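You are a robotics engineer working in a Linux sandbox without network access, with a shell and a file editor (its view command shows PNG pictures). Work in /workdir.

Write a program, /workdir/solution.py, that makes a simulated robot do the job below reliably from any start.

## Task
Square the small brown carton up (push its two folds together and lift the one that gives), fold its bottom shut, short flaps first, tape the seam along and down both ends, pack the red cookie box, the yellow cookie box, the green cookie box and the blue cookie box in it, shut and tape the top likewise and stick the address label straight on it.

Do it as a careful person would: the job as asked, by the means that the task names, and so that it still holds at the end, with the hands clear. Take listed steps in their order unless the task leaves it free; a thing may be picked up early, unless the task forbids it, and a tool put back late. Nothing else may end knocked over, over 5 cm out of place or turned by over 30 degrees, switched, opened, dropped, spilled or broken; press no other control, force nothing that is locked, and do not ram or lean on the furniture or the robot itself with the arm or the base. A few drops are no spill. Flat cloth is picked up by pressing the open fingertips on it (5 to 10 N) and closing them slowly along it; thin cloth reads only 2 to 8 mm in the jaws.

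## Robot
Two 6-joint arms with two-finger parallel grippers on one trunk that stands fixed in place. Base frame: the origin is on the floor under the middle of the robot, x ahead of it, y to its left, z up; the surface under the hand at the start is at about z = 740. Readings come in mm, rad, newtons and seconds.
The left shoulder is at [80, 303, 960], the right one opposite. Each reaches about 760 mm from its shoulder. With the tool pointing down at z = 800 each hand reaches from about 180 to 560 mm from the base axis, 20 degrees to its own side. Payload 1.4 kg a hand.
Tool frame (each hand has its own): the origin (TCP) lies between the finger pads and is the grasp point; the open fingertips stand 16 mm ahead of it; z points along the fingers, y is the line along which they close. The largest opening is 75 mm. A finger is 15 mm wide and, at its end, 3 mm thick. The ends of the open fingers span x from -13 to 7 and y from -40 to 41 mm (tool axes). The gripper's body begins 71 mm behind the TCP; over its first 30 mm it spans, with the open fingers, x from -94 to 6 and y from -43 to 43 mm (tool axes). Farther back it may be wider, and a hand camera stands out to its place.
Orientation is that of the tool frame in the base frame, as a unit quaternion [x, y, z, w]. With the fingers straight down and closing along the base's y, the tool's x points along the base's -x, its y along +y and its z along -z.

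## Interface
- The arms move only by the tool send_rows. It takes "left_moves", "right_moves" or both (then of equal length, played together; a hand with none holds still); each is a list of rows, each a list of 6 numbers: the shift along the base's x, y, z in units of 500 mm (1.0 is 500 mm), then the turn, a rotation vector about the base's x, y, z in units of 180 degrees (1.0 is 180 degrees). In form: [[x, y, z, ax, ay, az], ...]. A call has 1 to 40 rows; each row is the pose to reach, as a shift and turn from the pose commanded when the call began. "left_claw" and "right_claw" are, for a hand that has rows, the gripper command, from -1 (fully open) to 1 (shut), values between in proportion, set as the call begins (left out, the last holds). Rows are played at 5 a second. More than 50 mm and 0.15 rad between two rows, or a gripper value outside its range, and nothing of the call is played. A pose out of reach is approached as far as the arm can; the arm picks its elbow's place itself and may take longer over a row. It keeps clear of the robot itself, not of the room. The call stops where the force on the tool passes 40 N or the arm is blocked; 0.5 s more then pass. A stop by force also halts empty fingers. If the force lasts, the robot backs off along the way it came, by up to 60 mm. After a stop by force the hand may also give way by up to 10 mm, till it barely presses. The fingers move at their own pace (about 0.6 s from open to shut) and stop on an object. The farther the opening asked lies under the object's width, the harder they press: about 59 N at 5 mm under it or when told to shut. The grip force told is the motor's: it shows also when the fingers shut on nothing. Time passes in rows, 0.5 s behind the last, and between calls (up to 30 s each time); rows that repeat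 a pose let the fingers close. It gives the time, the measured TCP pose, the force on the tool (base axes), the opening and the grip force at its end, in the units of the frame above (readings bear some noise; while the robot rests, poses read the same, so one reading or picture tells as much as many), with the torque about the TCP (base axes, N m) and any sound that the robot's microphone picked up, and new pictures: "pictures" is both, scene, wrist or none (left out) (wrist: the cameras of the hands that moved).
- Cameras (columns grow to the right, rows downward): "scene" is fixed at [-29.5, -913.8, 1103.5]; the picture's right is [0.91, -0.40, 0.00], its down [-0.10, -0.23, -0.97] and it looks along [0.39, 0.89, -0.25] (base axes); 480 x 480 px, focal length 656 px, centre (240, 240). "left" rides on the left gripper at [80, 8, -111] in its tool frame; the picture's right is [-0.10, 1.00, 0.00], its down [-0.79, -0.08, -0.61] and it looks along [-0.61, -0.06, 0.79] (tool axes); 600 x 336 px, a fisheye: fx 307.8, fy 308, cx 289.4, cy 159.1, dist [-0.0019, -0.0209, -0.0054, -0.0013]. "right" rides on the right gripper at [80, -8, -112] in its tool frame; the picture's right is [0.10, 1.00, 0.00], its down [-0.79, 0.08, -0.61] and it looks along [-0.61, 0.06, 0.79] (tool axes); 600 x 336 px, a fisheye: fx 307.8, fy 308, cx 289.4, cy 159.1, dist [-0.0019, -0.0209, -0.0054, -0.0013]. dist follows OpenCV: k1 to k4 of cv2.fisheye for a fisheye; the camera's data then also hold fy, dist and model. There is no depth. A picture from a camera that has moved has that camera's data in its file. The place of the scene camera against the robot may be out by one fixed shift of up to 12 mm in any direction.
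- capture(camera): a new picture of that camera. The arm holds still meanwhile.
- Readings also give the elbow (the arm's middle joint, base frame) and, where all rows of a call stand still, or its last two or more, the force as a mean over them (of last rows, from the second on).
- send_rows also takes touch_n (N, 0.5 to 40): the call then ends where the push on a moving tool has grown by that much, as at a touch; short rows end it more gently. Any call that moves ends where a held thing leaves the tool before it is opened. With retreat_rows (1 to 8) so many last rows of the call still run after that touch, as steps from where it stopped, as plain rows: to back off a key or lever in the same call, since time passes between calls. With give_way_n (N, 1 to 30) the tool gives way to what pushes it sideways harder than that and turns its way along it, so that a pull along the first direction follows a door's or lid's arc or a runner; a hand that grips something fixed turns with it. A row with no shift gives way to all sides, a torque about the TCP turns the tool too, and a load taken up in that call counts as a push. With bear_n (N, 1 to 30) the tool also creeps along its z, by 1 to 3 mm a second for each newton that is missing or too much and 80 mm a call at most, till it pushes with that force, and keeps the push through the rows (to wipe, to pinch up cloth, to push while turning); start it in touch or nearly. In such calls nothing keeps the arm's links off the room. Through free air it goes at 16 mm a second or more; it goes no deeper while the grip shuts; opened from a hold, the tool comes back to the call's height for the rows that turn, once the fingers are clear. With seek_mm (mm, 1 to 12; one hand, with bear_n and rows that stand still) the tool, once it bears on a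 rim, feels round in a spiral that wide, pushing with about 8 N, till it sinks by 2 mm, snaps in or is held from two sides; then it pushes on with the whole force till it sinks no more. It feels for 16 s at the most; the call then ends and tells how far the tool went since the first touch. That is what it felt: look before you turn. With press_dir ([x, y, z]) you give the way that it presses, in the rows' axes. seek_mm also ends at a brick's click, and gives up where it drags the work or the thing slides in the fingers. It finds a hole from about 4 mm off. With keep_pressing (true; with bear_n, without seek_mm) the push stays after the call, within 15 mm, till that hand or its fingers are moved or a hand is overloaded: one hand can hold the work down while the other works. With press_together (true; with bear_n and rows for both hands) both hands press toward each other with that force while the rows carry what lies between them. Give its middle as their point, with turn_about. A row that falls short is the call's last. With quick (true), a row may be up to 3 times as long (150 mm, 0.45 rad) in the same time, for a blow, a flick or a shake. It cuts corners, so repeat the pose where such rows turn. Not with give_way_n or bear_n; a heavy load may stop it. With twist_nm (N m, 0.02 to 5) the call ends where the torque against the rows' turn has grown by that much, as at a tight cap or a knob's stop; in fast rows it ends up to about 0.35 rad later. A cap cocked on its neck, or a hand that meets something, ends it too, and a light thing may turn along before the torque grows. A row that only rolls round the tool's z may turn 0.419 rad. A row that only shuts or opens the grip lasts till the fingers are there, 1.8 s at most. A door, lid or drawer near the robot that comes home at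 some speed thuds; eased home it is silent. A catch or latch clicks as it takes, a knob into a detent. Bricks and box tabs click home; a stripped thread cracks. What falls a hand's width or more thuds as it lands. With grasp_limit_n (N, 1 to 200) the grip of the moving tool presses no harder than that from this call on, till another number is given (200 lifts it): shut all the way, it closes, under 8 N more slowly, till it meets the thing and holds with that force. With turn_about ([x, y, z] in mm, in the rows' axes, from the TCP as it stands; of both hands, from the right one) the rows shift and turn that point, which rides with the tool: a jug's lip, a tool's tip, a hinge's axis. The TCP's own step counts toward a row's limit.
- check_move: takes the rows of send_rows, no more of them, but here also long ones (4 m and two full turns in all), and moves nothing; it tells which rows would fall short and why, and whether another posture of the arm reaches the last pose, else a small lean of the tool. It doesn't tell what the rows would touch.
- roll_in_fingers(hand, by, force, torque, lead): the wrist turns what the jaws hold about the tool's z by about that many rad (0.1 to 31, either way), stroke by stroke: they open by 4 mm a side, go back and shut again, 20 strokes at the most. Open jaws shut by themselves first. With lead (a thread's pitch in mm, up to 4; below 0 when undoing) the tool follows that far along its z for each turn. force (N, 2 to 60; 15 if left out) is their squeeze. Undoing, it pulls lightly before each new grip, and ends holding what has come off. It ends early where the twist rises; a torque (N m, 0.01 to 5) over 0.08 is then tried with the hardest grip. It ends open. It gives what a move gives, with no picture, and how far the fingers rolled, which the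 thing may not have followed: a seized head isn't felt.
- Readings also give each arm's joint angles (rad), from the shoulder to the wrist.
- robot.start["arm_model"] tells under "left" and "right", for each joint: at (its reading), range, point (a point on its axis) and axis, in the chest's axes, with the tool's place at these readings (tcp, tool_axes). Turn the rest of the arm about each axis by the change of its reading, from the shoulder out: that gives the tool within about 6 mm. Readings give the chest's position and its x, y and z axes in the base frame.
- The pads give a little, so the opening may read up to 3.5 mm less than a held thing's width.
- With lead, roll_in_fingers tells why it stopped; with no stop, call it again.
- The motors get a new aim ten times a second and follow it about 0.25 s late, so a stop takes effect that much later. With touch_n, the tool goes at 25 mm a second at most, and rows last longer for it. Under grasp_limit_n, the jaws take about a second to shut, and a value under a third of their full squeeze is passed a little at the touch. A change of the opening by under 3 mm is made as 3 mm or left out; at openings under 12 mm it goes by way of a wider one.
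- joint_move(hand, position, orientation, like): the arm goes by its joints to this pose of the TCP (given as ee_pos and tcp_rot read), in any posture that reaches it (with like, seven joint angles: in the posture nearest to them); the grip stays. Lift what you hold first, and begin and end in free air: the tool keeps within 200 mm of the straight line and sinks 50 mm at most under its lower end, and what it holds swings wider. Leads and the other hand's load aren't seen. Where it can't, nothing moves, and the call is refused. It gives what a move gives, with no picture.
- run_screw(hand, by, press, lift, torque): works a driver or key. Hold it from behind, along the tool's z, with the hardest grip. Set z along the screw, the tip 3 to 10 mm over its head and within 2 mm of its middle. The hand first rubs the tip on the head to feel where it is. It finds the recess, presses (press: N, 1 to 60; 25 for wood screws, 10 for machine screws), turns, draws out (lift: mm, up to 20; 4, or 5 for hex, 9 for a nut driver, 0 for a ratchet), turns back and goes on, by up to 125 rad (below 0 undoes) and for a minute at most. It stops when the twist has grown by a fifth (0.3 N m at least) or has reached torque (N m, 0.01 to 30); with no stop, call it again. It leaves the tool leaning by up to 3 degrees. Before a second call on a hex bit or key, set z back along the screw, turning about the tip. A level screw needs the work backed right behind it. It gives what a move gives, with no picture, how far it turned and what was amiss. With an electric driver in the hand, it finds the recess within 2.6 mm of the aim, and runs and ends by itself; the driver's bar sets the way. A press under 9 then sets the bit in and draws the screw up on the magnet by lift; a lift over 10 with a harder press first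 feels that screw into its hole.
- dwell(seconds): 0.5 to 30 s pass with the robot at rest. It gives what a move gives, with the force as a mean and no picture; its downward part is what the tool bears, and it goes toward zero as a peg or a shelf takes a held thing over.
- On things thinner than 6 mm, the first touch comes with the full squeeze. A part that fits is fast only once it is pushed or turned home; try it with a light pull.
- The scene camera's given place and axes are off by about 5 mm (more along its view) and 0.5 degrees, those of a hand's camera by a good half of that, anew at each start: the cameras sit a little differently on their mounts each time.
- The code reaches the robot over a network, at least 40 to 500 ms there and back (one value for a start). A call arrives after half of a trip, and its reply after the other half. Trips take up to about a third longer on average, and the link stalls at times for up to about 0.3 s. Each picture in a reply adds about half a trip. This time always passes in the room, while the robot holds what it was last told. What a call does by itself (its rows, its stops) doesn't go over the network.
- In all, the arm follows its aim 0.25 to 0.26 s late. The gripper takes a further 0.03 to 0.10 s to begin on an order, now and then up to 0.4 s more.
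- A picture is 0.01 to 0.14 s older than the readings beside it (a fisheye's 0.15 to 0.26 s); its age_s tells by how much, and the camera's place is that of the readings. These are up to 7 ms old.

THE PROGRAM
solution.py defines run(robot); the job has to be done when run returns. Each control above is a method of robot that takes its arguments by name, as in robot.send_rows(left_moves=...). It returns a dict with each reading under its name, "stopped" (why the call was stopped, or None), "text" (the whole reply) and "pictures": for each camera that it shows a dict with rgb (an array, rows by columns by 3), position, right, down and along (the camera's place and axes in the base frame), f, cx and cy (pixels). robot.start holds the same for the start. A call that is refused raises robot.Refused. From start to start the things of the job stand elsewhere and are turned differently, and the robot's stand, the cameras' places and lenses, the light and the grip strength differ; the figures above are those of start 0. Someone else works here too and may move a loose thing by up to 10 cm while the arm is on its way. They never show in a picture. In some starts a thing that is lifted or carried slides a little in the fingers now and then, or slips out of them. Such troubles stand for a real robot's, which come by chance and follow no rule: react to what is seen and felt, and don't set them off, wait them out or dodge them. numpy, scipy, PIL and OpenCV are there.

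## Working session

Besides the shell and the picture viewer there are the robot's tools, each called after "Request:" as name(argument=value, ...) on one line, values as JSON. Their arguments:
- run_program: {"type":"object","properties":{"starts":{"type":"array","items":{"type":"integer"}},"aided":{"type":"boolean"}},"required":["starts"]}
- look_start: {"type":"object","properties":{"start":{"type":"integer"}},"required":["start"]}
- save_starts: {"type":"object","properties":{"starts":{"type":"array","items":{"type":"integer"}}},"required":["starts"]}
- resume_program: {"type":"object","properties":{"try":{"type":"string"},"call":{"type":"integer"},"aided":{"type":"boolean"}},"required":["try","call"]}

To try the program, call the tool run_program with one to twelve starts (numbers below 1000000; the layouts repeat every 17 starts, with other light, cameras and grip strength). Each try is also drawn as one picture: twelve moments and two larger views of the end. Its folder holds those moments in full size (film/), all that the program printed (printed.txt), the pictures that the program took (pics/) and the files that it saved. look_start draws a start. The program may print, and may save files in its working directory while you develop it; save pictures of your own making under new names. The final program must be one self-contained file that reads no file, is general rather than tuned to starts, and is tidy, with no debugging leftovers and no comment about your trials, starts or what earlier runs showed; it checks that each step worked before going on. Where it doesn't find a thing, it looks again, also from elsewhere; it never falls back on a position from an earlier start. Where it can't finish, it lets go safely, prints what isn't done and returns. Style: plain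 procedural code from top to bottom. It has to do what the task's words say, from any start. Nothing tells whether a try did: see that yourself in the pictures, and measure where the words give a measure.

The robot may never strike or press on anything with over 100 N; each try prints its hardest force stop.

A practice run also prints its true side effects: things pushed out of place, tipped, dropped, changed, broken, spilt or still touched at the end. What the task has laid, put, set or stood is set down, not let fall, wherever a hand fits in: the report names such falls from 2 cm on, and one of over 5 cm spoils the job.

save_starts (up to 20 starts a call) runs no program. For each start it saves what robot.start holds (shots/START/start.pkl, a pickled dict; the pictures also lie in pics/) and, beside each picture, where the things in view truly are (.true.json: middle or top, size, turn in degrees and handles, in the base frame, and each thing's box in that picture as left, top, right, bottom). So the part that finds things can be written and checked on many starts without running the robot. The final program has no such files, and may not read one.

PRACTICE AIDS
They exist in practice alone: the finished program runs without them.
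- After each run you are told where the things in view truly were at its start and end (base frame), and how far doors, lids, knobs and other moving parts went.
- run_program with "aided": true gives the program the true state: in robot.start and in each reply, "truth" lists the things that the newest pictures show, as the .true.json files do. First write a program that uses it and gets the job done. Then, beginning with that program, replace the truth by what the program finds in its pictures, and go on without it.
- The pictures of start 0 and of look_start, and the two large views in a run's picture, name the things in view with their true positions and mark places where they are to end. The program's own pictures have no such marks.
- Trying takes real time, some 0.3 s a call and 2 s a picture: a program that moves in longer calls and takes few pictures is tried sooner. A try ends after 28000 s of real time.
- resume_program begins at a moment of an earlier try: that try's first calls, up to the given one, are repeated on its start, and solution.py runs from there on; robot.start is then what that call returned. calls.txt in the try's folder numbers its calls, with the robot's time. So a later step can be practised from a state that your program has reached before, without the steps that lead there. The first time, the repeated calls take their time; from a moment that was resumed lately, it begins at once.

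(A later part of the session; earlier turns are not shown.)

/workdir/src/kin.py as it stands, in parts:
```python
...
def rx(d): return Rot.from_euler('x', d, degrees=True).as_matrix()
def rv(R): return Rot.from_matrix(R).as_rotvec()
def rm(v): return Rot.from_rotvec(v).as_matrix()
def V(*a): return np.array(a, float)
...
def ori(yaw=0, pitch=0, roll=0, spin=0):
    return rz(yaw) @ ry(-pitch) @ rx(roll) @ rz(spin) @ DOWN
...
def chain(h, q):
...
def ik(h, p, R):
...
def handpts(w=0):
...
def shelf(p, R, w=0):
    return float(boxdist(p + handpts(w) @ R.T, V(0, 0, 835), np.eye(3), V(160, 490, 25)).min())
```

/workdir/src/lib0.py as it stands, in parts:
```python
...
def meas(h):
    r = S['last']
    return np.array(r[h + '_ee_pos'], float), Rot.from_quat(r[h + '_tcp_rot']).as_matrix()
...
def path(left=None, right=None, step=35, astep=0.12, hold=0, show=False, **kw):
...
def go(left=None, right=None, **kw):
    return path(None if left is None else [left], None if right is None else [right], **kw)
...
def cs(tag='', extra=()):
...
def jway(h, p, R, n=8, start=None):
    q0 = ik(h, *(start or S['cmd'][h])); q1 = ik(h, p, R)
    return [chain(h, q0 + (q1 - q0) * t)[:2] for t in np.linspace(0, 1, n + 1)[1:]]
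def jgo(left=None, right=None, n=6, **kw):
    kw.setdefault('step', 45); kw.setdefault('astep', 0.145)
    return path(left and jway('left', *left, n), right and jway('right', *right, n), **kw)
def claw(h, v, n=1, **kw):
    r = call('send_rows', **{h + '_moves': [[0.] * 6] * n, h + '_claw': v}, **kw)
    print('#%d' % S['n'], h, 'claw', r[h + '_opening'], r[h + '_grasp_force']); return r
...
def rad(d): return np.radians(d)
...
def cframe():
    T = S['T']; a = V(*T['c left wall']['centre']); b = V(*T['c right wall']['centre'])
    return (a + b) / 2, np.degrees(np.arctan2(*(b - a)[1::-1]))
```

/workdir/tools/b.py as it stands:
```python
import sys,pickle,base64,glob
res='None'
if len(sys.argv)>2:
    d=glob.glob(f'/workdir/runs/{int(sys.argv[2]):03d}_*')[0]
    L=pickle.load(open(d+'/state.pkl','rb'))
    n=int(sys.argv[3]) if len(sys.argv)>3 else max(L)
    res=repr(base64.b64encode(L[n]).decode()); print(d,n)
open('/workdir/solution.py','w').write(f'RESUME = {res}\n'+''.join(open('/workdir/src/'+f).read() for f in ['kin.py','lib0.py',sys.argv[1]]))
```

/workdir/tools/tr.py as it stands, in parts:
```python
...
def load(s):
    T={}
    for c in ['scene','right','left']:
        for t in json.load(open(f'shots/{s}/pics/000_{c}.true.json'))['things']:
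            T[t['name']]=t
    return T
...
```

View /workdir/view/a.png

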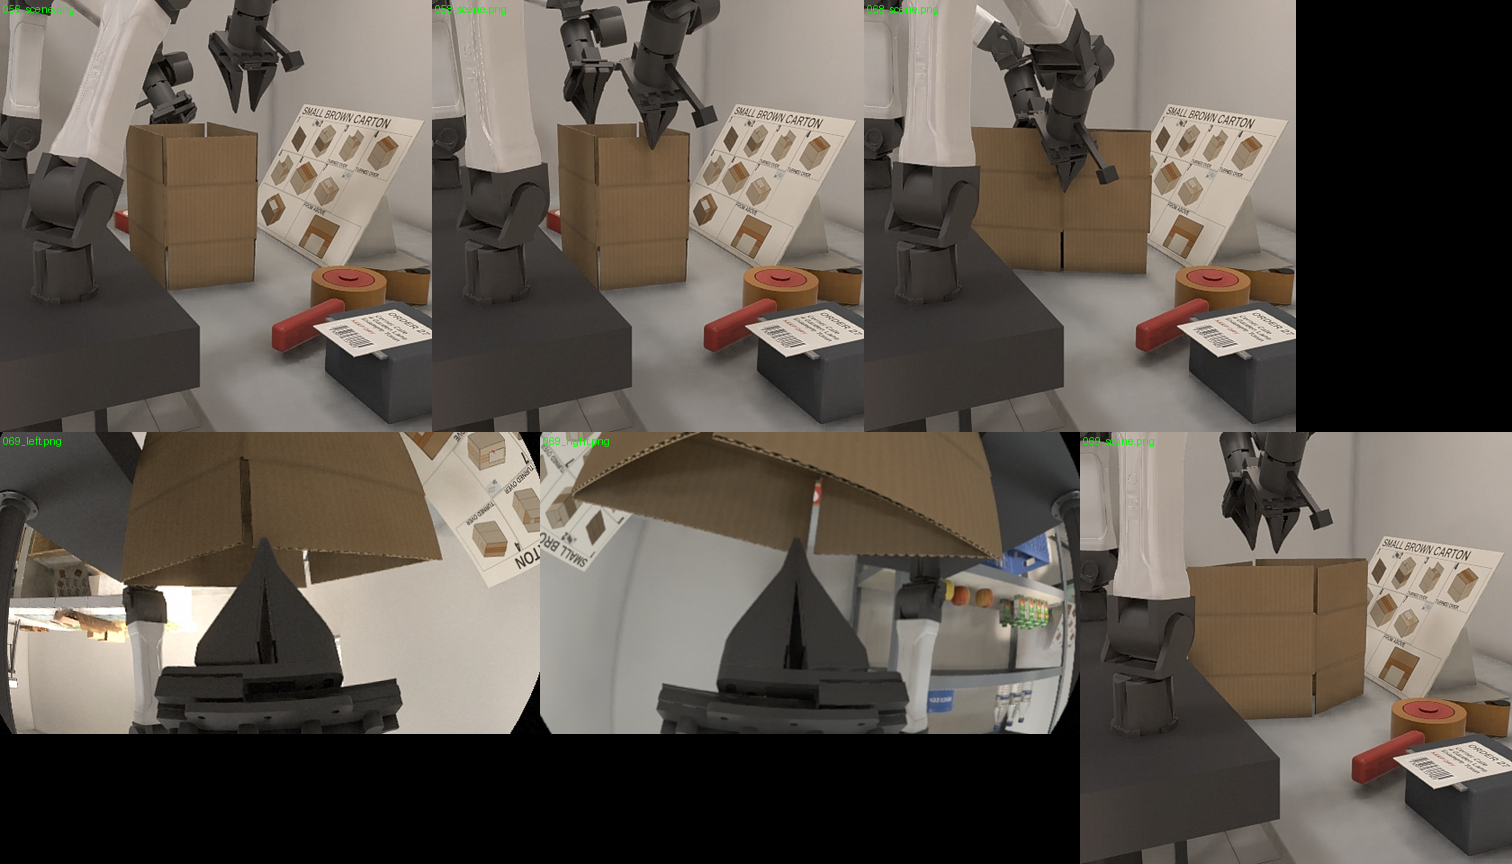

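```bash
cd /workdir && cat > /tmp/a.py <<'E'
import sys,pickle; sys.path.insert(0,'/workdir/src')
from kin import *
for d,ns in (('037_start0',range(26,38)),('038_start0',range(37,40))):
  L=pickle.load(open(f'/workdir/runs/{d}/state.pkl','rb'))
  for n in ns:
    S=pickle.loads(L[n]); r=S['last']; t=S['now'].get('c back bottom flap')
    if not t: continue
    R=Rot.from_quat(r['right_tcp_rot']).as_matrix(); p=V(*r['right_ee_pos'])
    print(n,r['t'],'centre',(V(*t['centre'])-p)@R,'pivot',(V(*t['pivot'])-p)@R,'axis',V(*t['axis'])@R*100,t['now'],r['right_opening'],r['right_grasp_force'],r['right_ft_force'])
E
python3 /tmp/a.py
```

```text
26 45.0 centre [ 0.5  0.2 14.7] pivot [13.1 -7.9 49.6] axis [ 94.1   0.5 -33.8] 0.0 44.8 0.9 [-1.6, -0.6, 0.8]
27 48.1 centre [  2.9 -13.2  13.9] pivot [ 15.9 -15.3  50. ] axis [ 93.7   7.  -34.6] -7.2 2.3 30.3 [0.7, -0.2, 0.8]
28 49.7 centre [  2.6 -12.1  13.2] pivot [ 15.6 -13.6  49.5] axis [ 93.7   7.5 -34.4] 0.6 2.3 30.7 [0.2, 0.5, -1.2]
29 51.3 centre [  2.7 -11.8  13.2] pivot [ 15.6 -13.1  48.6] axis [ 94.    7.5 -33.8] 0.6 2.3 30.2 [-0.2, 0.4, -1.9]
30 53.0 centre [  1.9 -12.   13.2] pivot [ 14.6 -13.4  48.6] axis [ 93.8   7.9 -34.3] 0.6 2.3 30.5 [0.1, 0.1, -2.6]
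31 53.0 centre [  1.9 -12.   13.2] pivot [ 14.6 -13.4  48.6] axis [ 93.8   7.9 -34.3] 0.6 2.3 30.5 [0.1, 0.1, -2.6]
32 54.9 centre [-5.6 -5.4 16.2] pivot [ 6.9 -6.  52.2] axis [ 94.7   6.6 -31.8] 0.6 2.3 30.4 [0.5, -0.3, -1.8]
33 56.7 centre [-9.  -0.6 19.4] pivot [ 2.9 -2.1 55.7] axis [ 95.4   4.7 -30. ] 0.6 2.3 30.5 [-1.0, -1.6, -0.7]
34 58.4 centre [-9.6  2.4 24. ] pivot [ 1.3  0.1 60.7] axis [ 95.6   2.6 -29.5] -0.2 2.3 30.7 [-1.9, 0.0, -1.5]
35 60.2 centre [-8.7  3.8 28.7] pivot [ 3.1  0.5 65. ] axis [ 95.6   1.2 -29.6] -1.0 2.3 30.0 [-2.2, -2.1, -1.9]
36 62.0 centre [-5.8  3.3 34.3] pivot [ 5.8  0.6 70.5] axis [ 95.4  -0.8 -30.2] -1.8 2.3 31.1 [-2.2, -1.1, -2.2]
37 62.0 centre [-5.8  3.3 34.3] pivot [ 5.8  0.6 70.5] axis [ 95.4  -0.8 -30.2] -1.8 2.3 31.1 [-2.2, -1.1, -2.2]
37 63.4 centre [-4.7  1.5 35.5] pivot [ 6.9 -1.4 71.7] axis [ 95.2  -1.6 -31.4] -1.9 2.3 30.6 [-3.6, -0.8, -3.2]
38 66.5 centre [-1.4  2.3 31.7] pivot [16.3 -0.1 65.3] axis [ 89.2  -0.3 -45.5] 5.6 2.3 30.1 [0.2, 1.3, 5.7]
39 67.7 centre [-17.4   5.9  26.1] pivot [ 0.2  3.5 59.7] axis [ 88.6  -1.3 -46.5] 0.6 30.4 0.1 [-1.2, -0.4, 1.5]
```

```bash
cd /workdir && cat runs/034_start0/printed.txt | cut -c1-170 | head -50; sed -n '/^def main/,$p' runs/034_start0/solution.py; sed -n '/^def main/,$p' runs/022_start0/solution.py; cat runs/022_start0/printed.txt | cut -c1-170 | head -40
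```

```text
end  | finger [  5.7 -21.7] carton [  5. -19.] F [0.8 3.9 6.1] | finger [-4.8 36.1] carton [ 2. 28.] F [-3.2 -5.2  7.1]
+x corner  | finger [  2.4 -34.9] carton [ 22. -43.] F [1.  2.7 2.6] | finger [ 3.8 58.6] carton [22. 45.] F [-1.3 -2.7  7.4]
!! margin right 0.13377723247347476 [0.8 1.4 0.5 1.4 1.6 0.1]
-x corner  | finger [  4.4 -21.7] carton [  1. -17.] F [1.1 4.6 7.8] | finger [-5.4 35.3] carton [-1. 34.] F [-2.1 -5.3  9.5]
!! margin right -99.0 None
#19 r at [347.8  28.  785.6] err [  0.3  -4.1 -29.1] [-0.8  0.2  0.1] F [ 3.2  2.6 -0.5] op 0.0
     right hand out of reach, approached as far as the arm can: row 3 (row 3: joint 4 at its end (1 is at the shoulder); short by 24.0 mm and 0.017 rad)
!! margin right -0.3440516388090723 [0.9 1.3 0.5 1.5 1.6 0. ]
-x corner30  | finger [  4.2 -19.8] carton [  1. -14.] F [-0.6  5.8  8. ] | finger [-4.6 33.8] carton [ 0. 25.] F [-1.  -4.9  5.8]
side edge  | finger [  3.4 -34.7] carton [ -5. -28.] F [1.7 2.2 2.4] | finger [-2.3 61.1] carton [ 7. 54.] F [-1.5 -3.   4.6]
+x corner15  | finger [  1.6 -32.3] carton [ -4. -16.] F [0.6 3.4 1.3] | finger [-4.1 49.2] carton [ 5. 32.] F [-2.  -4.4  4.4]
calls 37
def main():
    go(left=(V(300,380,980),ori(0,10)))
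    for tag,R in (('end',ori(40,0)),('+x corner',ori(40,30)),('-x corner',ori(40,-12)),('-x corner30',ori(130,-30)),('side edge',ori(0,0,30)),('+x corner15',ori(40,12))):
        p=V(345,-5,749)
        if margin('right',*tip(p,R))<3: print('skip',tag); continue
        jgo(right=tip(p+50*Z,R),right_claw=1)
        go(right=tip(p,R)); N=7
        go(right=bearing('right',*tip(p,R),[(p,-N*Z)]),hold=1)
        o=tag+' '
        for d in (V(0,-45,0),V(0,35,0)):
            c0=V(*S['now']['c']['centre']); p0=meas('right')[0]
            go(right=bearing('right',*tip(p+d,R),[(p+d,-N*Z)]),step=10)
            o+=' | finger %s carton %s F %s'%((meas('right')[0]-p0)[:2],(V(*S['now']['c']['centre'])-c0)[:2],force('right'))
        print(o)
        go(right=tip(p+d+Z*50,R))
def main():
    c=V(*S['T']['c']['centre']); a=S['T']['c']['yaw']
    u=rz(a)@V(1,0,0)
    A=c-100*u; H=c+100*u
    A[2]=740; H[2]=743
    RL=ori(a+90,0,-35); RR=ori(a+90,12,30)
    def B(th):
        t=np.radians(th); du=max(-3,(3-11*np.cos(t))/max(np.sin(t),.3))
        return H+(u*np.cos(t)+Z*np.sin(t))*150+(du-12)*u-4*Z
    def right(th,F,aim=0):
        b=B(th); d=unit(A+aim*u-b)
        return bearing('right',*tip(b,RR),[(b,F*d)])
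    def left(F): return bearing('left',*tip(A-3*u-4*Z,RL),[(A,F*u)])
    def rep():
        p,R=meas('right'); t=p+16*R[:,2]; o=t+14*R[:,1]*np.sign(R[:,1]@u); i=2*t-o
        c=V(*S['now']['c']['centre'])
        print('   outer u %.1f z %.1f inner u %.1f z %.1f'%((o-c)@u,o[2],(i-c)@u,i[2]),'F',force('right'),force('left'))
    rep()
    for th,F in ((1,4),(1,8),(1,14),(2.5,14),(4,14),(5.5,14),(7,14),(9,14)):
        go(left=left(F),right=right(th,F),hold=2,step=15,pictures='both' if th in (4,) else 'none'); cs('cmd %d'%th); rep()
   outer u 264.5 z 737.0 inner u 240.2 z 750.6 F [-0.1 -0.2  1.1] [-0.6  2.3  3.8]
#3 cmd 1 c [351, 87, 741] y-99 t0 th=2 
   outer u 251.8 z 737.7 inner u 227.8 z 751.7 F [-1.4 -5.9  3.8] [1.2 6.6 3.6]
#4 cmd 1 c [351, 87, 741] y-99 t0 th=2 
   outer u 251.1 z 737.8 inner u 227.0 z 751.9 F [ -2.  -10.9   4. ] [1.6 8.8 2.9]
#5 cmd 1 c [351, 87, 741] y-99 t0 th=2 
   outer u 249.7 z 738.6 inner u 225.8 z 752.8 F [ -2.8 -15.8   2.9] [ 2.6 15.3  2.2]
#6 cmd 2 c [351, 87, 741] y-99 t0 th=2 
   outer u 249.8 z 738.5 inner u 225.8 z 752.7 F [ -2.3 -14.8   0.5] [ 2.8 14.9  2.7]
#7 cmd 4 c [350, 87, 741] y-99 t0 th=2.6 
   outer u 249.5 z 739.8 inner u 225.6 z 754.0 F [ -2.1 -14.2  -1.2] [ 2.2 14.5  4.2]
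#8 cmd 5 c [350, 87, 741] y-100 t0 th=4 
   outer u 249.4 z 743.8 inner u 225.3 z 757.8 F [ -2.4 -13.7  -1.6] [ 2.8 14.4  2.4]
#9 cmd 7 c [350, 87, 741] y-100 t0 th=5.1 
   outer u 249.0 z 746.8 inner u 224.9 z 760.8 F [ -2.5 -13.4  -0.7] [ 3.3 12.7  2.7]
#10 cmd 9 c [350, 87, 741] y-100 t0 th=7 
   outer u 249.0 z 751.9 inner u 224.9 z 765.7 F [ -2.5 -11.2  -0.5] [ 2.6 12.5  2.1]
calls 10
```

```bash
cd /workdir
cat tools/cal1.py; cat tools/cal2.py; sed -n '/^def main/,$p' runs/020_start2/solution.py; time python3 tools/cal2.py 2>&1 | tail -30
```

```text
import sys,pickle; sys.path.insert(0,'/workdir/src')
from kin import *
from scipy.optimize import least_squares
from scipy.ndimage import map_coordinates, gaussian_filter, gaussian_filter1d
def campose(c): 
    R=np.array([c['right'],c['down'],c['along']]).T; U,_,W=np.linalg.svd(R); return np.array(c['position'],float),U@W
def proj(c,P,p,R):
    X=(P-p)@R
    if 'dist' in c:
        r=np.hypot(X[:,0],X[:,1])+1e-9; th=np.arctan2(r,X[:,2]); k=c['dist']
        d=th*(1+k[0]*th**2+k[1]*th**4+k[2]*th**6+k[3]*th**8)
        return np.c_[c['cx']+c['f']*d*X[:,0]/r,c['cy']+c['fy']*d*X[:,1]/r]
    return np.c_[c['cx']+c['f']*X[:,0]/X[:,2],c['cy']+c['f']*X[:,1]/X[:,2]]
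def flat_edges():
    E=[]
    zt=lambda u: 6+5.2*min(1,(u+100)/150)
    for s in (1,-1):
        E+=[((-95,122*s,zt(-95)),(44,122*s,zt(44)),(0,s)),((56,125*s,11.2),(245,125*s,11.2),(0,s)),((-97,55*s,6),(-97,118*s,6),(-1,0)),((247,55*s,11.2),(247,120*s,11.2),(1,0))]
    E+=[((-100,-45,6),(-100,45,6),(-1,0)),((250,-45,11.2),(250,45,11.2),(1,0))]
    P=[];T=[];N=[]
    for a,b,n in E:
        a=V(*a);b=V(*b)
        for t in np.linspace(0,1,int(np.linalg.norm(b-a)/6)): P.append(a+(b-a)*t);T.append(unit(b-a));N.append(V(*n,0))
    return np.array(P),np.array(T),np.array(N)
def fit(c,P,T,N,tcp):
    im=c['rgb'].astype(float); br=gaussian_filter(im.sum(2),1)
    ch=gaussian_filter((im[...,0]-im[...,2]),0.7)
    p0,R0=campose(c); x=np.zeros(6)
    def pose(x): r=rm(np.radians(x[3:])); return tcp+x[:3]+r@(p0-tcp),r@R0
    for rad in (35,20,10,5,4):
        u=proj(c,P,*pose(x)); t=proj(c,P+T,*pose(x))-u; t/=np.linalg.norm(t,axis=1)[:,None]; n=np.c_[t[:,1],-t[:,0]]
        n*=np.sign(((proj(c,P+N,*pose(x))-u)*n).sum(1))[:,None]
        s=np.arange(-rad-3,rad+3.01,0.5); Q=u[:,None]+n[:,None]*s[None,:,None]
        f=map_coordinates(ch,[Q[...,1]-.5,Q[...,0]-.5],order=1,cval=np.nan); b=map_coordinates(br,[Q[...,1]-.5,Q[...,0]-.5],order=1,cval=0)
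        g=np.nan_to_num(f[:,:-6]-f[:,6:]); g[(b[:,6:]<170)]=0
        k=g.argmax(1); ok=g.max(1)>15
        kk=np.clip(k,2,g.shape[1]-3); w=np.stack([g[np.arange(len(g)),kk+j] for j in range(-2,3)],1); w=np.maximum(w-w.min(1,keepdims=True),1e-6)
        off=s[3:-3][kk]+0.5*(w*np.arange(-2,3)).sum(1)/w.sum(1)
        tgt=u+n*off[:,None]
        r=least_squares(lambda x:np.r_[((proj(c,P[ok],*pose(x))-tgt[ok])*n[ok]).sum(1),x[:3]/(20 if rad<15 else 3)],x,loss='cauchy',f_scale=max(rad/6,0.5)); x=r.x
    cov=np.sqrt(np.diag(np.linalg.inv(r.jac.T@r.jac)))*0.5
    return x,np.median(np.abs(r.fun)),ok.sum(),cov,tgt[ok],proj(c,P,*pose(x))
if __name__=='__main__':
  for d in sys.argv[1:]:
    out,TT=pickle.load(open(d+'/cal.pkl','rb'))
    P,T,N=flat_edges(); Rz=rz(TT['c']['yaw']); P=P@Rz.T+V(*TT['c']['centre'][:2],740);T=T@Rz.T;N=N@Rz.T
    res=[];ims=[]
    for h,c,r in out:
        x,e,n,cov,tg,u=fit(c,P,T,N,V(*r[h+'_ee_pos']))
        Rt=Rot.from_quat(r[h+'_tcp_rot']).as_matrix()
        print(h[0],x[:3],x[3:],'tool',Rt.T@x[3:],'e%.2f n%d sd%.1f'%(e,n,cov[:3].max()),np.degrees(np.delete(r[h+'_joint angles'],2)).round())
        res.append((h,c,r,x,cov,n,e))
        im=c['rgb'].copy()
        for q in u: cv2.circle(im,(int(q[0]),int(q[1])),1,(0,255,0),-1)
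        ims.append(im)
    pickle.dump(res,open(d+'/calfit.pkl','wb'))
    cv2.imwrite('/workdir/view/a.png',np.vstack([np.hstack(ims[i:i+2]) for i in (0,2,14)])[...,::-1])
from cal1 import *
np.set_printoptions(precision=2)
def measure(c,P,T,N,pose,rad):
    im=c['rgb'].astype(float); br=gaussian_filter(im.sum(2),1); ch=gaussian_filter((im[...,0]-im[...,2]),0.7)
    u=proj(c,P,*pose); t=proj(c,P+T,*pose)-u; t/=np.linalg.norm(t,axis=1)[:,None]; n=np.c_[t[:,1],-t[:,0]]
    n*=np.sign(((proj(c,P+N,*pose)-u)*n).sum(1))[:,None]
    s=np.arange(-rad-3,rad+3.01,0.5); Q=u[:,None]+n[:,None]*s[None,:,None]
    f=map_coordinates(ch,[Q[...,1]-.5,Q[...,0]-.5],order=1,cval=np.nan); b=map_coordinates(br,[Q[...,1]-.5,Q[...,0]-.5],order=1,cval=0)
    g=np.nan_to_num(f[:,:-6]-f[:,6:]); g[(b[:,6:]<200)]=0
    k=g.argmax(1); ok=g.max(1)>15
    kk=np.clip(k,2,g.shape[1]-3); w=np.stack([g[np.arange(len(g)),kk+j] for j in range(-2,3)],1); w=np.maximum(w-w.min(1,keepdims=True),1e-6)
    off=s[3:-3][kk]+0.5*(w*np.arange(-2,3)).sum(1)/w.sum(1)
    return ok,(u+n*off[:,None])[ok],n[ok]
def grav(h,q):
    p,R,P,A=chain(h,q)
    ms=[(1,0.5*(P[1]+P[2]),1.3),(2,0.5*(P[2]+P[3]),0.9),(3,P[4],0.45),(4,P[5],0.4),(5,p-80*R[:,2]-30*R[:,0],0.6)]
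    return np.array([sum(A[j]@np.cross(c-P[j],V(0,0,-9.81*m)) for k,c,m in ms if k>=j) for j in range(6)])/1000
for d in sys.argv[1:]:
  out,TT=pickle.load(open(d+'/cal.pkl','rb'))
  P,T,N=flat_edges(); Rz=rz(TT['c']['yaw']); P=P@Rz.T+V(*TT['c']['centre'][:2],740);T=T@Rz.T;N=N@Rz.T
  for h in ('right','left'):
    O=[]
    for hh,c,r in out:
        if hh!=h: continue
        pt=V(*r[h+'_ee_pos']);Rt=Rot.from_quat(r[h+'_tcp_rot']).as_matrix(); pc,Rc=campose(c)
        q=np.delete(r[h+'_joint angles'],2)
        O.append((c,q,Rt.T@(pc-pt),Rt.T@Rc,grav(h,q)))
    mp=np.mean([o[2] for o in O],0); mR=Rot.from_matrix([o[3] for o in O]).mean().as_matrix()
    def pose(o,x):
        p,R,_,_=chain(h,o[1]+np.radians(x[:6]+x[12:18]*o[4]))
        p=p+x[18:21]; R=rm(np.radians(x[21:24]))@R
        return p+R@(mp+x[6:9]),R@rm(np.radians(x[9:12]))@mR
    for name,sd in (('off',np.r_[[3]*6,[2]*3,[.3]*3,[1e-4]*6,[1e-3]*6]),('off+grav',np.r_[[3]*6,[2]*3,[.3]*3,[.3]*3,[1]*3,[1e-3]*6]),('off+grav+base',np.r_[[3]*6,[2]*3,[.3]*3,[.3]*3,[1]*3,[5]*3,[1]*3])):
      x=np.zeros(24)
      for rad in (30,12,5,4):
        M=[measure(o[0],P,T,N,pose(o,x),rad) for o in O]
        def f(x): return np.concatenate([((proj(o[0],P[m[0]],*pose(o,x))-m[1])*m[2]).sum(1) for o,m in zip(O,M)]+[x/sd*1.5])
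        r=least_squares(f,x,loss='soft_l1',f_scale=max(rad/6,0.5),x_scale=sd,max_nfev=15); x=r.x
      print(d[-6:],h,name,'med %.2f'%np.median(np.abs(r.fun)),x[:6],x[6:12],x[12:18] if 'grav' in name else '',x[18:] if 'base' in name else '')
def main():
    out=[]
    for p,y,pi in (((240,170,960),-25,0),((260,260,960),20,8),((190,380,950),65,0),((290,210,930),-75,10)):
        p=V(*p); r=jgo(left=(p,ori(y,pi)),right=(p*V(1,-1,1),ori(-y,pi)),hold=2,pictures='wrist')
        for h in ('left','right'): out.append((h,r['pictures'][h],S['last']))
    pickle.dump((out,S['T']),open('cal.pkl','wb'))
    jgo(left=(V(300,330,1100),ori(30,95)),right=(V(300,-330,1100),ori(-30,95)))
real	0m0.948s
user	0m0.875s
sys	0m0.109s
```

```bash
cd /workdir/tools && time python3 cal2.py ../runs/011_start1 ../runs/011_start3 2>&1 | cut -c1-230; sed -n '/^def main/,$p' ../runs/011_start1/solution.py; nproc; free -g | head -2
```

```text
start1 right off med 0.59 [ 0.36  0.05  0.82 -1.74  0.62 -1.51] [-3.38  1.66  4.59  0.08 -0.02 -0.05]  
start1 right off+grav med 0.31 [ 0.36 -1.82  0.57 -1.81  0.63 -1.66] [-3.63  1.01  8.02 -0.05  0.13 -0.04] [-0.    0.12  0.16  0.57  0.57  1.12] 
start1 right off+grav+base med 0.29 [ 0.92 -2.99  1.54 -2.33  0.75 -1.68] [-3.6   0.89  5.45 -0.15  0.03 -0.04] [-0.    0.16  0.14  0.36 -0.41  1.22] [ 3.48 -1.09 -4.68 -0.47  0.54 -0.56]
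start1 left off med 0.55 [-1.24 -0.8   1.03  0.45 -0.94 -0.33] [-5.97 -3.    4.91 -0.33  0.45  0.04]  
start1 left off+grav med 0.42 [-1.3   0.61 -1.31  1.91 -0.98 -0.29] [-2.21 -3.07  6.42 -0.26 -0.13  0.04] [-0.   -0.02  0.05  0.54  0.01  7.29] 
start1 left off+grav+base med 0.34 [-1.29 -3.86  1.96  1.83 -0.98 -0.32] [-1.76 -2.28  4.77 -0.19 -0.12  0.04] [ 0.    0.18 -0.14  0.73  0.72  1.22] [ 7.79 -6.71 -8.51  0.36  0.41  0.05]
start3 right off med 0.72 [-0.51 -0.97  1.36  0.12  2.    1.94] [-8.4  -0.06  1.05  0.02  0.76  0.02]  
start3 right off+grav med 0.42 [-0.38  0.01  0.43  1.4   2.14  2.03] [-4.25 -1.11  3.55 -0.21  0.24  0.05] [ 0.    0.01 -0.21  1.14  0.22  7.2 ] 
start3 right off+grav+base med 0.33 [ 0.36 -2.86  2.68  0.26  2.2   2.43] [-3.31 -0.81 -3.52 -0.21  0.1   0.05] [-0.    0.15 -0.12  0.85 -0.27  2.47] [ 9.58  3.65 -5.52 -0.45  0.44 -0.3 ]
start3 left off med 0.72 [ 0.63  0.02  0.87 -2.88 -0.59  0.72] [ 1.65  3.44 -0.28  0.2  -0.21 -0.05]  
start3 left off+grav med 0.38 [ 0.54 -3.86  3.71 -3.06 -0.58  0.91] [-1.69 -1.81  5.49 -0.5   0.55  0.03] [-0.    0.23 -0.31  1.02  1.63  0.03] 
start3 left off+grav+base med 0.29 [-0.37 -5.13  4.48 -2.36 -0.3  -0.41] [-2.51 -0.34  0.94 -0.3   0.77  0.02] [ 0.    0.27 -0.37  0.63  2.03  0.17] [-3.13 -9.   -7.42 -0.44 -0.07  0.35]
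def main():
    c=V(*S['T']['c']['centre']); a=S['T']['c']['yaw']
    u=rz(a)@V(1,0,0); M=c+75*u
    rng=np.random.default_rng(1)
    park={'left':(V(250,450,980),ori(30,10)),'right':(V(250,-450,980),ori(-30,10))}
    out=[]
    go(left=park['left'])
    for h in ('right','left'):
        n=0
        while n<14:
            g=1 if h=='right' else -1
            R=ori(g*rng.uniform(-60,130),rng.uniform(-25,35),rng.uniform(-30,30))
            d=R@unit(V(-0.42,0,0.9)); cam=M+rng.normal(0,15,3)*V(1,1,0)-d*rng.uniform(270,380)
            p=cam-R@CAM[h][0]
            if margin(h,p,R)<6 or p[2]<860 or p[0]>480 or cam[2]<950 or p[0]<200 or cam[0]<120: continue
            p0,R0=S['cmd'][h]
            if min(margin(h,p0+(p-p0)*t,rm(rv(R@R0.T)*t)@R0) for t in np.linspace(0,1,12))<3: continue
            r=go(**{h:(p,R)},hold=3,step=45,astep=0.145,pictures='wrist'); n+=1
            out.append((h,r['pictures'][h],S['last']))
        go(**{h:park[h]},step=45,astep=0.145)
    pickle.dump((out,S['T']),open('cal.pkl','wb'))
2
               total        used        free      shared  buff/cache   available
Mem:               3           0           3           0           0           3
real	0m19.395s
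user	0m30.941s
sys	0m0.870s
```

```bash
cd /workdir && cat > src/p1.py <<'E'
def main():
    h='right'; rng=np.random.default_rng(0); out=[]
    T=S['now']; p,R=meas(h)
    c,a=cframe()
    C=np.array([(x,y,z) for x in(-110,110) for y in (-15,155) for z in (-25,225)],float)@rm(V(0,rad(20),0)).T
    claw(h,1,2,grasp_limit_n=200)
    jgo(left=(V(230,480,1020),ori(40,10)))
    home=S['cmd'][h]
    def ok(p,R):
        X=p+C@R.T
        return X[:,0].min()>215 and X[:,2].min()>835 and (X[:,0]-np.maximum(X[:,2]-1000,0)).max()<610 and X[:,1].max()<330 and shelf(p,R)>15 and (p+handpts()@R.T)[:,0].min()>140
    def rec(): out.append((dict(S['last']),copy.deepcopy(S['now'])))
    go(right=(home[0]+V(20,0,60),home[1]),hold=2); home=S['cmd'][h]; rec()
    print(ok(*home))
    n=0
    for it in range(200000):
        q=np.radians(rng.uniform((-25,-30,50,-80,10,-110),(80,80,165,80,170,110)))
        p,R=chain(h,q)[:2]
        if p[2]>1200 or not ok(p,R): continue
        W=jway(h,p,R,12)
        if not all(ok(*w) for w in W): continue
        if np.abs(q-ik(h,*S['cmd'][h])).max()>1.9: continue
        r=path(right=W,hold=2,step=45,astep=.145); rec(); n+=1
        if n==45 or r['stopped']: break
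    if all(ok(*w) for w in jway(h,*home,12)): jgo(right=home,n=12,hold=2); rec()
    pickle.dump(out,open('held.pkl','wb')); print(n); cs()
E
python3 tools/b.py p1.py 37 30
```

```text
/workdir/runs/037_start0 30
```

Request:
resume_program(try="037_start0", call=30, aided=true)

```text
start 0: the program ran to its end; ended at 233 s after 48 calls; force stops 0; side effects: post carton back bottom is still touched; picture: runs/039_start0/film.png
truly, at the start (base frame, mm): small brown carton middle [350.0, 84.0, 741.0], turned -99.0 degrees; red cookie box middle [305.0, 311.0, 759.0], turned -77.0 degrees; small brown carton inside top [306.0, 91.0, 818.0], turned -99.0 degrees; yellow cookie box middle [413.0, 425.0, 759.0], turned -144.0 degrees; green cookie box middle [437.0, 292.0, 759.0], turned -54.0 degrees; blue cookie box middle [534.0, 454.0, 759.0], turned 179.0 degrees; address label middle [371.0, -434.0, 815.0], turned -90.0 degrees; small brown carton back bottom flap middle [239.0, -50.0, 750.0], turned to 0.0 degrees (shut 90.0, open 0.0); small brown carton back wall middle [326.0, -64.0, 750.0], turned to 178.0 degrees (shut 90.0, open 0.0); small brown carton right wall middle [322.0, -89.0, 744.0], turned to 2.0 degrees (shut 90.0, open 0.0); small brown carton front bottom flap middle [263.0, 98.0, 741.0], turned to 0.0 degrees (shut 90.0, open 0.0); small brown carton left bottom flap middle [271.0, 122.0, 748.0], turned to 0.0 degrees (shut 90.0, open 0.0); small brown carton left wall middle [354.0, 108.0, 748.0], turned to 2.0 degrees (shut 90.0, open 0.0); small brown carton back top flap middle [413.0, -78.0, 750.0], turned to 0.0 degrees (shut 90.0, open 0.0); small brown carton right top flap middle [405.0, -103.0,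 744.0], turned to -0.0 degrees (shut 90.0, open 0.0); small brown carton front top flap middle [437.0, 70.0, 741.0], turned to 0.0 degrees (shut 90.0, open 0.0)
truly, at the end (base frame, mm): small brown carton middle [302.0, 148.0, 964.0], turned -7.0 degrees; red cookie box middle [305.0, 311.0, 759.0], turned -77.0 degrees; small brown carton inside top [316.0, 112.0, 1044.0], turned -7.0 degrees; yellow cookie box middle [413.0, 425.0, 759.0], turned -144.0 degrees; green cookie box middle [437.0, 292.0, 759.0], turned -54.0 degrees; blue cookie box middle [534.0, 454.0, 759.0], turned 179.0 degrees; address label middle [371.0, -434.0, 815.0], turned -90.0 degrees; small brown carton back bottom flap middle [349.0, 75.0, 1117.0], turned to 1.8 degrees (shut 90.0, open 0.0); small brown carton right bottom flap middle [420.0, 59.0, 1023.0], turned to -0.0 degrees (shut 90.0, open 0.0); small brown carton back wall middle [357.0, 162.0, 1107.0], turned to 97.3 degrees (shut 90.0, open 0.0); small brown carton left bottom flap middle [224.0, 84.0, 1070.0], turned to 0.0 degrees (shut 90.0, open 0.0); small brown carton front bottom flap middle [294.0, 61.0, 976.0], turned to 0.0 degrees (shut 90.0, open 0.0); small brown carton right wall middle [428.0, 143.0, 1012.0], turned to 82.7 degrees (shut 90.0, open 0.0); small brown carton left wall middle [232.0, 167.0, 1059.0], turned to 82.7 degrees (shut 90.0, open 0.0); small brown carton back top flap middle [366.0, 248.0, 1095.0], turned to 0.0 degrees (shut 90.0, open 0.0); small brown carton left top flap middle [240.0, 251.0, 1048.0], turned to -0.0 degrees (shut 90.0, open 0.0)
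truly, parts that move: small brown carton back bottom flap turns from 90 (shut) to 0 (open) degrees: 0 at the start, -7.2 to 1.8 on the way, 1.8 at the end; small brown carton back wall turns from 90 (shut) to 0 (open) degrees: 178 at the start, 83.4 to 178 on the way, 97.3 at the end; small brown carton right wall turns from 90 (shut) to 0 (open) degrees: 2 at the start, 2 to 96.6 on the way, 82.7 at the end; small brown carton front bottom flap turns from 90 (shut) to 0 (open) degrees: 0 at the start, 0 to 0 on the way, 0 at the end; small brown carton left bottom flap turns from 90 (shut) to 0 (open) degrees: 0 at the start, 0 to 0 on the way, 0 at the end; small brown carton left wall turns from 90 (shut) to 0 (open) degrees: 2 at the start, 2 to 96.6 on the way, 82.7 at the end; small brown carton back top flap turns from 90 (shut) to 0 (open) degrees: 0 at the start, 0 to 0 on the way, 0 at the end; small brown carton right top flap turns from 90 (shut) to 0 (open) degrees: -0 at the start, -0 to -0 on the way, -0 at the end
#31 right claw 2.0 58.8
True
45
#78  c [302, 148, 964] y-7 t15 th=82.7 Bb=2 
calls 78
```

```bash
cd /workdir && cat > tools/held.py <<'E'
import sys,pickle; sys.path.insert(0,'/workdir/src')
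from kin import *
from scipy.optimize import least_squares
np.set_printoptions(precision=2)
out=pickle.load(open(sys.argv[1],'rb')); h=sys.argv[2] if len(sys.argv)>2 else 'right'
def pose(T):
    th=np.radians(T['c right wall']['now']); d=V(np.cos(th),0,np.sin(th)); nl=V(-np.sin(th),0,np.cos(th))
    A=V(-100,0,0); H=V(100,0,0); m=V(0,1,0); z=V(0,0,1)
    B=150*d
    M={'c':-1.5*z,'c back wall':B+1.5*z,'c left wall':A+75*d+1.5*nl,'c right wall':H+75*d-1.5*nl,'c front bottom flap':-87.5*m-1.5*z,
       'c left bottom flap':A+75*d+1.5*nl-84.5*m,'c left top flap':A+75*d+1.5*nl+84.5*m,'c right bottom flap':H+75*d-1.5*nl-84.5*m}
    X=np.array([M[k] for k in M]); Y=np.array([T[k]['centre'] for k in M])
    R=Rot.align_vectors(Y-Y.mean(0),X-X.mean(0))[0].as_matrix(); t=Y.mean(0)-R@X.mean(0)
    e=np.abs(X@R.T+t-Y).max()
    return t+R@(B+1.5*z-50*m),R@rx(-T['c back bottom flap']['now']),e
def grav(h,q):
    p,R,P,A=chain(h,q)
    ms=[(1,0.5*(P[1]+P[2]),1.3),(2,0.5*(P[2]+P[3]),0.9),(3,P[4],0.45),(4,P[5],0.4),(5,p-80*R[:,2]-30*R[:,0],0.6),(5,p+100*R[:,2]+75*R[:,1],0.1)]
    return np.array([sum(A[j]@np.cross(c-P[j],V(0,0,-9.81*m)) for k,c,m in ms if k>=j) for j in range(6)])/1000
D=[]
for r,T in out:
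    p,R,e=pose(T); q=np.delete(r[h+'_joint angles'],2); pt=V(*r[h+'_ee_pos']);Rt=Rot.from_quat(r[h+'_tcp_rot']).as_matrix()
    p1,R1=chain(h,q)[:2]
    D.append((q,p,R,grav(h,q),r['t'],pt,Rt))
    if '-v' in sys.argv: print(np.degrees(q).round(),(p-pt)@Rt,np.degrees(rv(Rt.T@R@D[0][2].T@D[0][6])),'e%.1f'%e,T['c back bottom flap']['now'],'fk',np.linalg.norm(p1-pt).round(1),D[-1][3])
R0=D[0][6].T@D[0][2]; t0=(D[0][1]-D[0][5])@D[0][6]
names={'grasp':(0,6,30),'off':(6,12,3),'flex':(12,18,2),'lash':(18,24,1),'base':(24,30,3),'scale':(30,36,2),'sin':(36,48,1),'creep':(48,54,5)}
def res(x):
    o=[]
    for q,p,R,g,t,_,_ in D:
        dq=x[6:12]+x[12:18]*g+x[18:24]*np.tanh(g/0.05)+x[30:36]*(q-V(0,0,2,0,1.57,0))+x[36:42]*np.sin(q)+x[42:48]*np.cos(q)
        pp,RR=chain(h,q+np.radians(dq))[:2]
        pp=pp+x[24:27]; RR=rm(np.radians(x[27:30]))@RR
        c=x[:6]+x[48:54]*(t-D[0][4])/180
        o.append(np.r_[pp+RR@(t0+c[:3])-p,np.degrees(rv(RR@rm(np.radians(c[3:]))@R0@R.T))*2])
    return np.array(o)
for use in (['off'],['off','creep'],['off','flex','creep'],['off','lash','creep'],['off','flex','lash','creep'],['off','flex','lash','scale','creep'],['off','flex','lash','sin','creep'],['off','flex','lash','base','creep']):
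    use=['grasp']+use; idx=np.concatenate([np.arange(*names[k][:2]) for k in use]); sd=np.concatenate([[names[k][2]]*(names[k][1]-names[k][0]) for k in use])
    def f(y):
        x=np.zeros(54); x[idx]=y; return np.r_[res(x).ravel(),y/sd*.5]
    r=least_squares(f,np.zeros(len(idx))); x=np.zeros(54); x[idx]=r.x; e=res(x)
    print('rms pos %.2f rot %.2f'%(np.sqrt((e[:,:3]**2).mean()),np.sqrt((e[:,3:]**2).mean())/2),*[f'{k} {x[names[k][0]:names[k][1]]}' for k in use[1:]])
E
python3 tools/held.py runs/039_start0/held.pkl right -v | cut -c1-330 | awk 'NR<14||NR>44'
```

```text
Traceback (most recent call last):
  File "/workdir/tools/held.py", line 22, in <module>
    p,R,e=pose(T); q=np.delete(r[h+'_joint angles'],2); pt=V(*r[h+'_ee_pos']);Rt=Rot.from_quat(r[h+'_tcp_rot']).as_matrix()
          ~~~~^^^
  File "/workdir/tools/held.py", line 12, in pose
    X=np.array([M[k] for k in M]); Y=np.array([T[k]['centre'] for k in M])
                                               ~^^^
KeyError: 'c left top flap'
```

```bash
cd /workdir && sed -i "s/    X=np.array(\[M\[k\] for k in M\])/    M['c right top flap']=H+75*d-1.5*nl+84.5*m; M['c back top flap']=B+1.5*z+87.5*m; M={k:M[k] for k in M if k in T}\n    X=np.array([M[k] for k in M])/" tools/held.py && python3 tools/held.py runs/039_start0/held.pkl right -v | cut -c1-330 | awk 'NR<14||NR>44'
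```

```text
[ 68.  -7. 133. -18. 136. -73.] [ 15.02 -14.74  47.57] [-0. -0.  0.] e0.6 0.6 fk 0.4 [ 0.    5.16  6.12  1.56 -0.23  0.12]
[ 48.  12.  67.  36.  94. -42.] [-2.39 -4.49 56.04] [ 0.02 -2.64 -3.67] e0.7 0.6 fk 0.8 [ 0.    7.99  6.27  1.77 -0.04  0.03]
[ 54. -11. 129. -22. 156.  54.] [ 7.33 12.4  50.36] [-1.27 -0.91 -0.43] e0.8 -1.5 fk 0.2 [ 0.    4.86  6.41  1.62 -0.08 -0.14]
[ 12. -28. 157. -40.  53. -27.] [-6.24 -1.25 59.67] [ 1.28 -2.77 -7.46] e0.6 -0.8 fk 0.6 [ 0.    2.57  6.34  1.85 -0.01 -0.01]
[  0. -17. 141. -42.  38.  14.] [ 4.35 18.9  61.26] [-1.65 -2.68 -8.57] e0.5 -0.8 fk 0.5 [ 0.    3.9   6.26  1.6  -0.11 -0.09]
[-2. 22. 83. 60. 21. 32.] [35.42 -6.03 71.3 ] [  1.67  -0.99 -10.95] e0.8 -2.5 fk 0.1 [ 0.    8.21  5.22  0.27  0.86 -0.09]
[13.  1. 84. 74. 80. 67.] [25.73  7.91 63.7 ] [-2.52 -1.8  -6.62] e0.8 -2.6 fk 0.6 [ 0.    5.6   5.41  0.73  0.29 -0.05]
[-14.  19.  85.  78.  26.   6.] [ 32.11 -10.79  70.65] [  2.86  -1.01 -11.21] e0.7 -2.7 fk 0.2 [ 0.    7.4   4.76 -0.19  0.85 -0.1 ]
[ -4. -25. 114.  47.  41.  92.] [36.14  0.38 59.02] [-1.34  0.39 -9.9 ] e0.6 -2.7 fk 0.3 [ 0.    2.59  5.98  1.19  0.55 -0.04]
[17. 10. 78. 35. 39. 45.] [29.63 14.89 66.59] [ 0.74 -2.16 -9.89] e0.6 -2.7 fk 0.3 [ 0.    7.5   6.08  1.32  0.43 -0.13]
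[ -3. -26. 122.   9.  58.   2.] [ 4.48  7.43 56.37] [ 2.74 -3.74 -8.24] e0.5 -2.7 fk 0.7 [ 0.    3.19  6.66  1.76  0.14 -0.09]
[-24.  -7. 123. -30.  41.  57.] [20.2  21.76 54.08] [-0.54 -1.4  -9.48] e0.5 -2.7 fk 0.2 [ 0.    5.42  6.45  1.61 -0.05 -0.14]
[ 10.  -1. 158. -78.  41. 106.] [50.4  17.91 58.93] [ -1.52   1.46 -10.09] e0.5 -2.7 fk 0.4 [ 0.    4.38  4.55  1.6  -0.14 -0.11]
[  9. -24. 134. -23.  34. -87.] [  0.09 -26.83  66.58] [-2.9   1.8  -6.74] e0.9 1.8 fk 0.9 [ 0.    3.42  6.65  1.74 -0.03  0.12]
[ 27.   6. 119. -28.  11. -77.] [  0.2  -13.38  81.94] [-5.08  2.15 -7.75] e0.7 1.8 fk 0.5 [0.   6.8  5.99 1.38 0.11 0.09]
rms pos 4.54 rot 1.50 off [ 1.72 -3.28  3.19 -5.5   1.5   0.11]
rms pos 4.34 rot 1.47 off [ 1.67 -3.23  3.15 -5.53  1.45  0.12] creep [-4.01 -1.95  6.94 -1.38  0.84  0.82]
rms pos 3.56 rot 1.45 off [ 1.23 -5.04  5.34 -4.78  0.98  0.16] flex [-0.    0.17 -0.32 -0.17  1.43  9.21] creep [-2.43 -3.6   8.32 -1.25  0.86  0.61]
rms pos 4.21 rot 1.37 off [ 1.61 -2.99  2.59 -4.74  1.23  0.13] lash [ 0.   -0.33  0.29 -0.34  0.66  0.84] creep [-2.97 -1.35  6.64 -1.54  1.12  0.55]
rms pos 3.49 rot 1.41 off [ 1.35 -4.45  5.04 -5.02  1.24  0.15] flex [ 0.    0.16 -0.38  0.02 -0.37  4.24] lash [ 0.   -0.49  0.56  0.04  0.8   0.57] creep [-2.05 -2.34  7.81 -1.53  1.03  0.59]
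rms pos 2.37 rot 1.39 off [ 0.91 -7.    7.6  -6.03  1.7   0.14] flex [ 0.    0.61 -0.84  1.08 -0.05  6.7 ] lash [-0.   -0.78  0.84 -0.38  0.46  0.25] scale [ 1.67 -3.19 -0.36  0.35  0.75 -0.07] creep [-2.29 -0.97  6.72 -1.7   1.13  0.43]
rms pos 2.26 rot 1.38 off [ 1.2  -7.13  7.78 -6.    1.46  0.12] flex [ 0.    0.46 -0.86  0.31 -0.08  4.91] lash [ 0.   -0.79  0.86 -0.51  0.55  0.06] sin [ 1.71 -2.25 -0.04 -0.06  0.13 -0.47 -0.32  1.11  0.74  2.4  -0.84 -0.33] creep [-2.26 -0.67  6.72 -1.83  1.28 -0.02]
rms pos 1.03 rot 1.14 off [ 0.08 -0.84  0.9  -6.12  0.97 -1.11] flex [-0.    0.03 -0.    0.39 -0.49  1.59] lash [ 0.   -0.09  0.1  -0.1   0.35  0.58] base [-20.95   1.39   5.02  -0.94   0.73   0.47] creep [-2.52 -0.31  7.33 -1.26  0.94  0.17]
```

```bash
cd /workdir && python3 - <<'E'
s=open('tools/held.py').read()
s=s.replace("R@rx(-T['c back bottom flap']['now'])","R@rx(T['c back bottom flap']['now'])")
s=s.replace("pp=pp+x[24:27]; RR=rm(np.radians(x[27:30]))@RR","b=V(60,-300 if h=='right' else 300,960); Rb=rm(np.radians(x[54:57])); pp=b+Rb@(pp-b)+x[24:27]; RR=rm(np.radians(x[27:30]))@Rb@RR")
s=s.replace("'base':(24,30,3)","'base':(24,27,30),'rot':(27,30,3),'brot':(54,57,2)").replace("zeros(54)","zeros(57)")
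a=s.index("for use in (");b=s.index(":\n",a)
s=s[:a]+"for use in (['off','base'],['off','base','creep'],['off','base','creep','flex'],['off','base','creep','lash'],['off','base','creep','brot'],['off','base','creep','rot'],['off','base','creep','scale'],['off','base','creep','flex','lash'])"+s[b:]
s+="if '-r' in sys.argv:\n    for d,ee in zip(D,e): print(d[4],ee[:3]@d[6],ee[3:]@d[6]/2,d[6][2])\n"
open('tools/held.py','w').write(s)
E
python3 tools/held.py runs/039_start0/held.pkl right -r | cut -c1-300 | head -40
```

```text
rms pos 1.63 rot 0.23 off [ 0.22 -0.48  0.76 -5.53  0.83  0.14] base [-21.68   0.05   3.63]
rms pos 1.00 rot 0.20 off [ 0.1  -0.5   0.74 -5.55  0.74  0.14] base [-21.69   0.61   3.26] creep [-2.86 -0.75  7.44  0.05  0.65  0.23]
rms pos 0.91 rot 0.20 off [ 0.08 -0.96  0.57 -5.44  0.66  0.14] base [-20.94   0.46   3.19] creep [-2.39 -0.86  7.67  0.06  0.67  0.23] flex [ 0.    0.03  0.06 -0.02  0.36  0.1 ]
rms pos 0.95 rot 0.20 off [ 0.1  -0.48  0.67 -5.5   0.71  0.14] base [-21.48   0.71   3.49] creep [-2.67 -0.55  7.38  0.01  0.71  0.2 ] lash [-0.   -0.05  0.07  0.04  0.15 -0.03]
rms pos 0.98 rot 0.18 off [ 0.07 -0.36  0.73 -5.55  0.74  0.13] base [-21.77   1.08   2.94] creep [-3.01 -0.53  7.43 -0.02  0.65  0.21] brot [ 0.18 -0.07  0.03]
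rms pos 0.99 rot 0.18 off [ 0.05 -0.44  0.78 -5.53  0.85 -0.63] base [-21.98   1.05   3.77] creep [-2.94 -0.75  7.48 -0.02  0.67  0.22] rot [ 0.18 -0.14  0.26]
rms pos 0.92 rot 0.20 off [ 0.09 -0.76  0.97 -5.57  0.71  0.14] base [-20.88   0.81   3.12] creep [-2.78 -0.81  7.68  0.04  0.62  0.25] scale [-0.01  0.04 -0.23 -0.11 -0.04  0.02]
rms pos 0.88 rot 0.20 off [ 0.14 -0.89  0.59 -5.48  0.73  0.14] base [-20.7    0.33   3.08] creep [-2.27 -0.6   7.55 -0.01  0.72  0.23] flex [ 0.    0.04  0.04  0.02 -0.06  0.04] lash [ 0.   -0.1   0.07 -0.    0.19 -0.01]
58.4 [1.2  0.66 0.88] [-0.34  0.04  0.15] [-0.06 -0.97 -0.22]
61.8 [ 0.63 -2.44 -0.16] [ 0.07 -0.16  0.27] [-0.65 -0.63 -0.43]
67.6 [ 0.37  0.42 -0.43] [-0.23  0.16  0.27] [-0.66  0.75 -0.04]
72.6 [-1.2  -0.24 -1.01] [-0.02 -0.06 -0.41] [-0.88 -0.47  0.02]
76.0 [-0.09 -0.18 -0.76] [ 0.1  0.2 -0.3] [-0.99  0.14  0.09]
81.8 [-1.26  1.12 -0.43] [ 0.02 -0.2   0.29] [ 0.27  0.9  -0.35]
85.2 [ 0.03 -0.01 -0.25] [ 0.02 -0.33 -0.17] [ 0.02  0.39 -0.92]
88.5 [-0.72  1.72 -0.97] [ 0.03 -0.37  0.52] [ 0.15  0.89 -0.44]
91.9 [-0.84 -0.64  1.06] [ 0.07 -0.3  -0.2 ] [ 0.57  0.67 -0.47]
95.3 [-0.28  0.37  0.74] [-0.13  0.04 -0.04] [-0.3   0.89 -0.34]
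98.7 [-1.27 -0.57 -0.14] [ 0.4   0.01 -0.39] [-0.96  0.17 -0.23]
102.1 [-0.61  0.55  0.01] [ 0.21 -0.12 -0.43] [-0.59  0.81  0.04]
105.5 [ 0.94 -0.32  0.41] [ 0.16 -0.06  0.14] [0.13 0.98 0.12]
108.9 [-0.26  0.59 -1.19] [-0.26 -0.24  0.05] [ 0.96  0.15 -0.25]
114.7 [-0.06 -0.37  1.12] [-0.02  0.08  0.04] [-0.37  0.93  0.06]
118.2 [-0.36  1.95 -0.02] [-0.08  0.12  0.11] [-0.96  0.23 -0.16]
121.6 [1.29 0.23 1.79] [-0.02  0.35  0.23] [-0.21  0.97 -0.1 ]
125.0 [1.47 0.68 0.65] [-0.06  0.21  0.03] [-0.94  0.33 -0.02]
128.4 [-0.29 -0.6   0.16] [ 0.24 -0.09  0.07] [-0.2   0.92  0.33]
131.8 [ 1.07 -0.28  1.19] [-0.06  0.11  0.13] [-0.21  0.93  0.31]
135.2 [-0.74  0.15 -0.09] [-0.09  0.02  0.04] [-0.05  0.99  0.1 ]
138.5 [-0.64 -1.52 -1.34] [ 0.23 -0.11  0.07] [ 0.1   0.99 -0.12]
142.0 [1.05 0.31 1.46] [-0.16  0.19  0.04] [-0.98  0.09  0.16]
147.8 [ 0.64  1.11 -0.12] [-0.25  0.06 -0.14] [0.26 0.94 0.23]
151.2 [ 1.2   1.01 -0.6 ] [-0.17  0.32 -0.1 ] [0.33 0.69 0.65]
154.7 [-0.52 -2.26  0.11] [ 0.14 -0.12 -0.17] [-0.54  0.81 -0.22]
158.1 [ 0.37 -0.59 -0.21] [ 0.14  0.07 -0.06] [-0.29  0.96  0.01]
161.5 [1.85 0.15 0.24] [0.01 0.38 0.13] [-0.9   0.43 -0.02]
164.9 [-0.08 -2.37 -1.39] [ 0.43  0.19 -0.28] [-0.99  0.1  -0.1 ]
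168.2 [ 0.3  -0.96 -0.6 ] [ 0.    0.4  -0.04] [-0.72 -0.41 -0.56]
171.7 [-0.71  0.22  0.18] [ 0.05  0.35 -0.19] [-0.92 -0.24 -0.29]
175.2 [ 0.04  0.07 -0.58] [-0.03 -0.03  0.27] [-0.74  0.68 -0.02]
```

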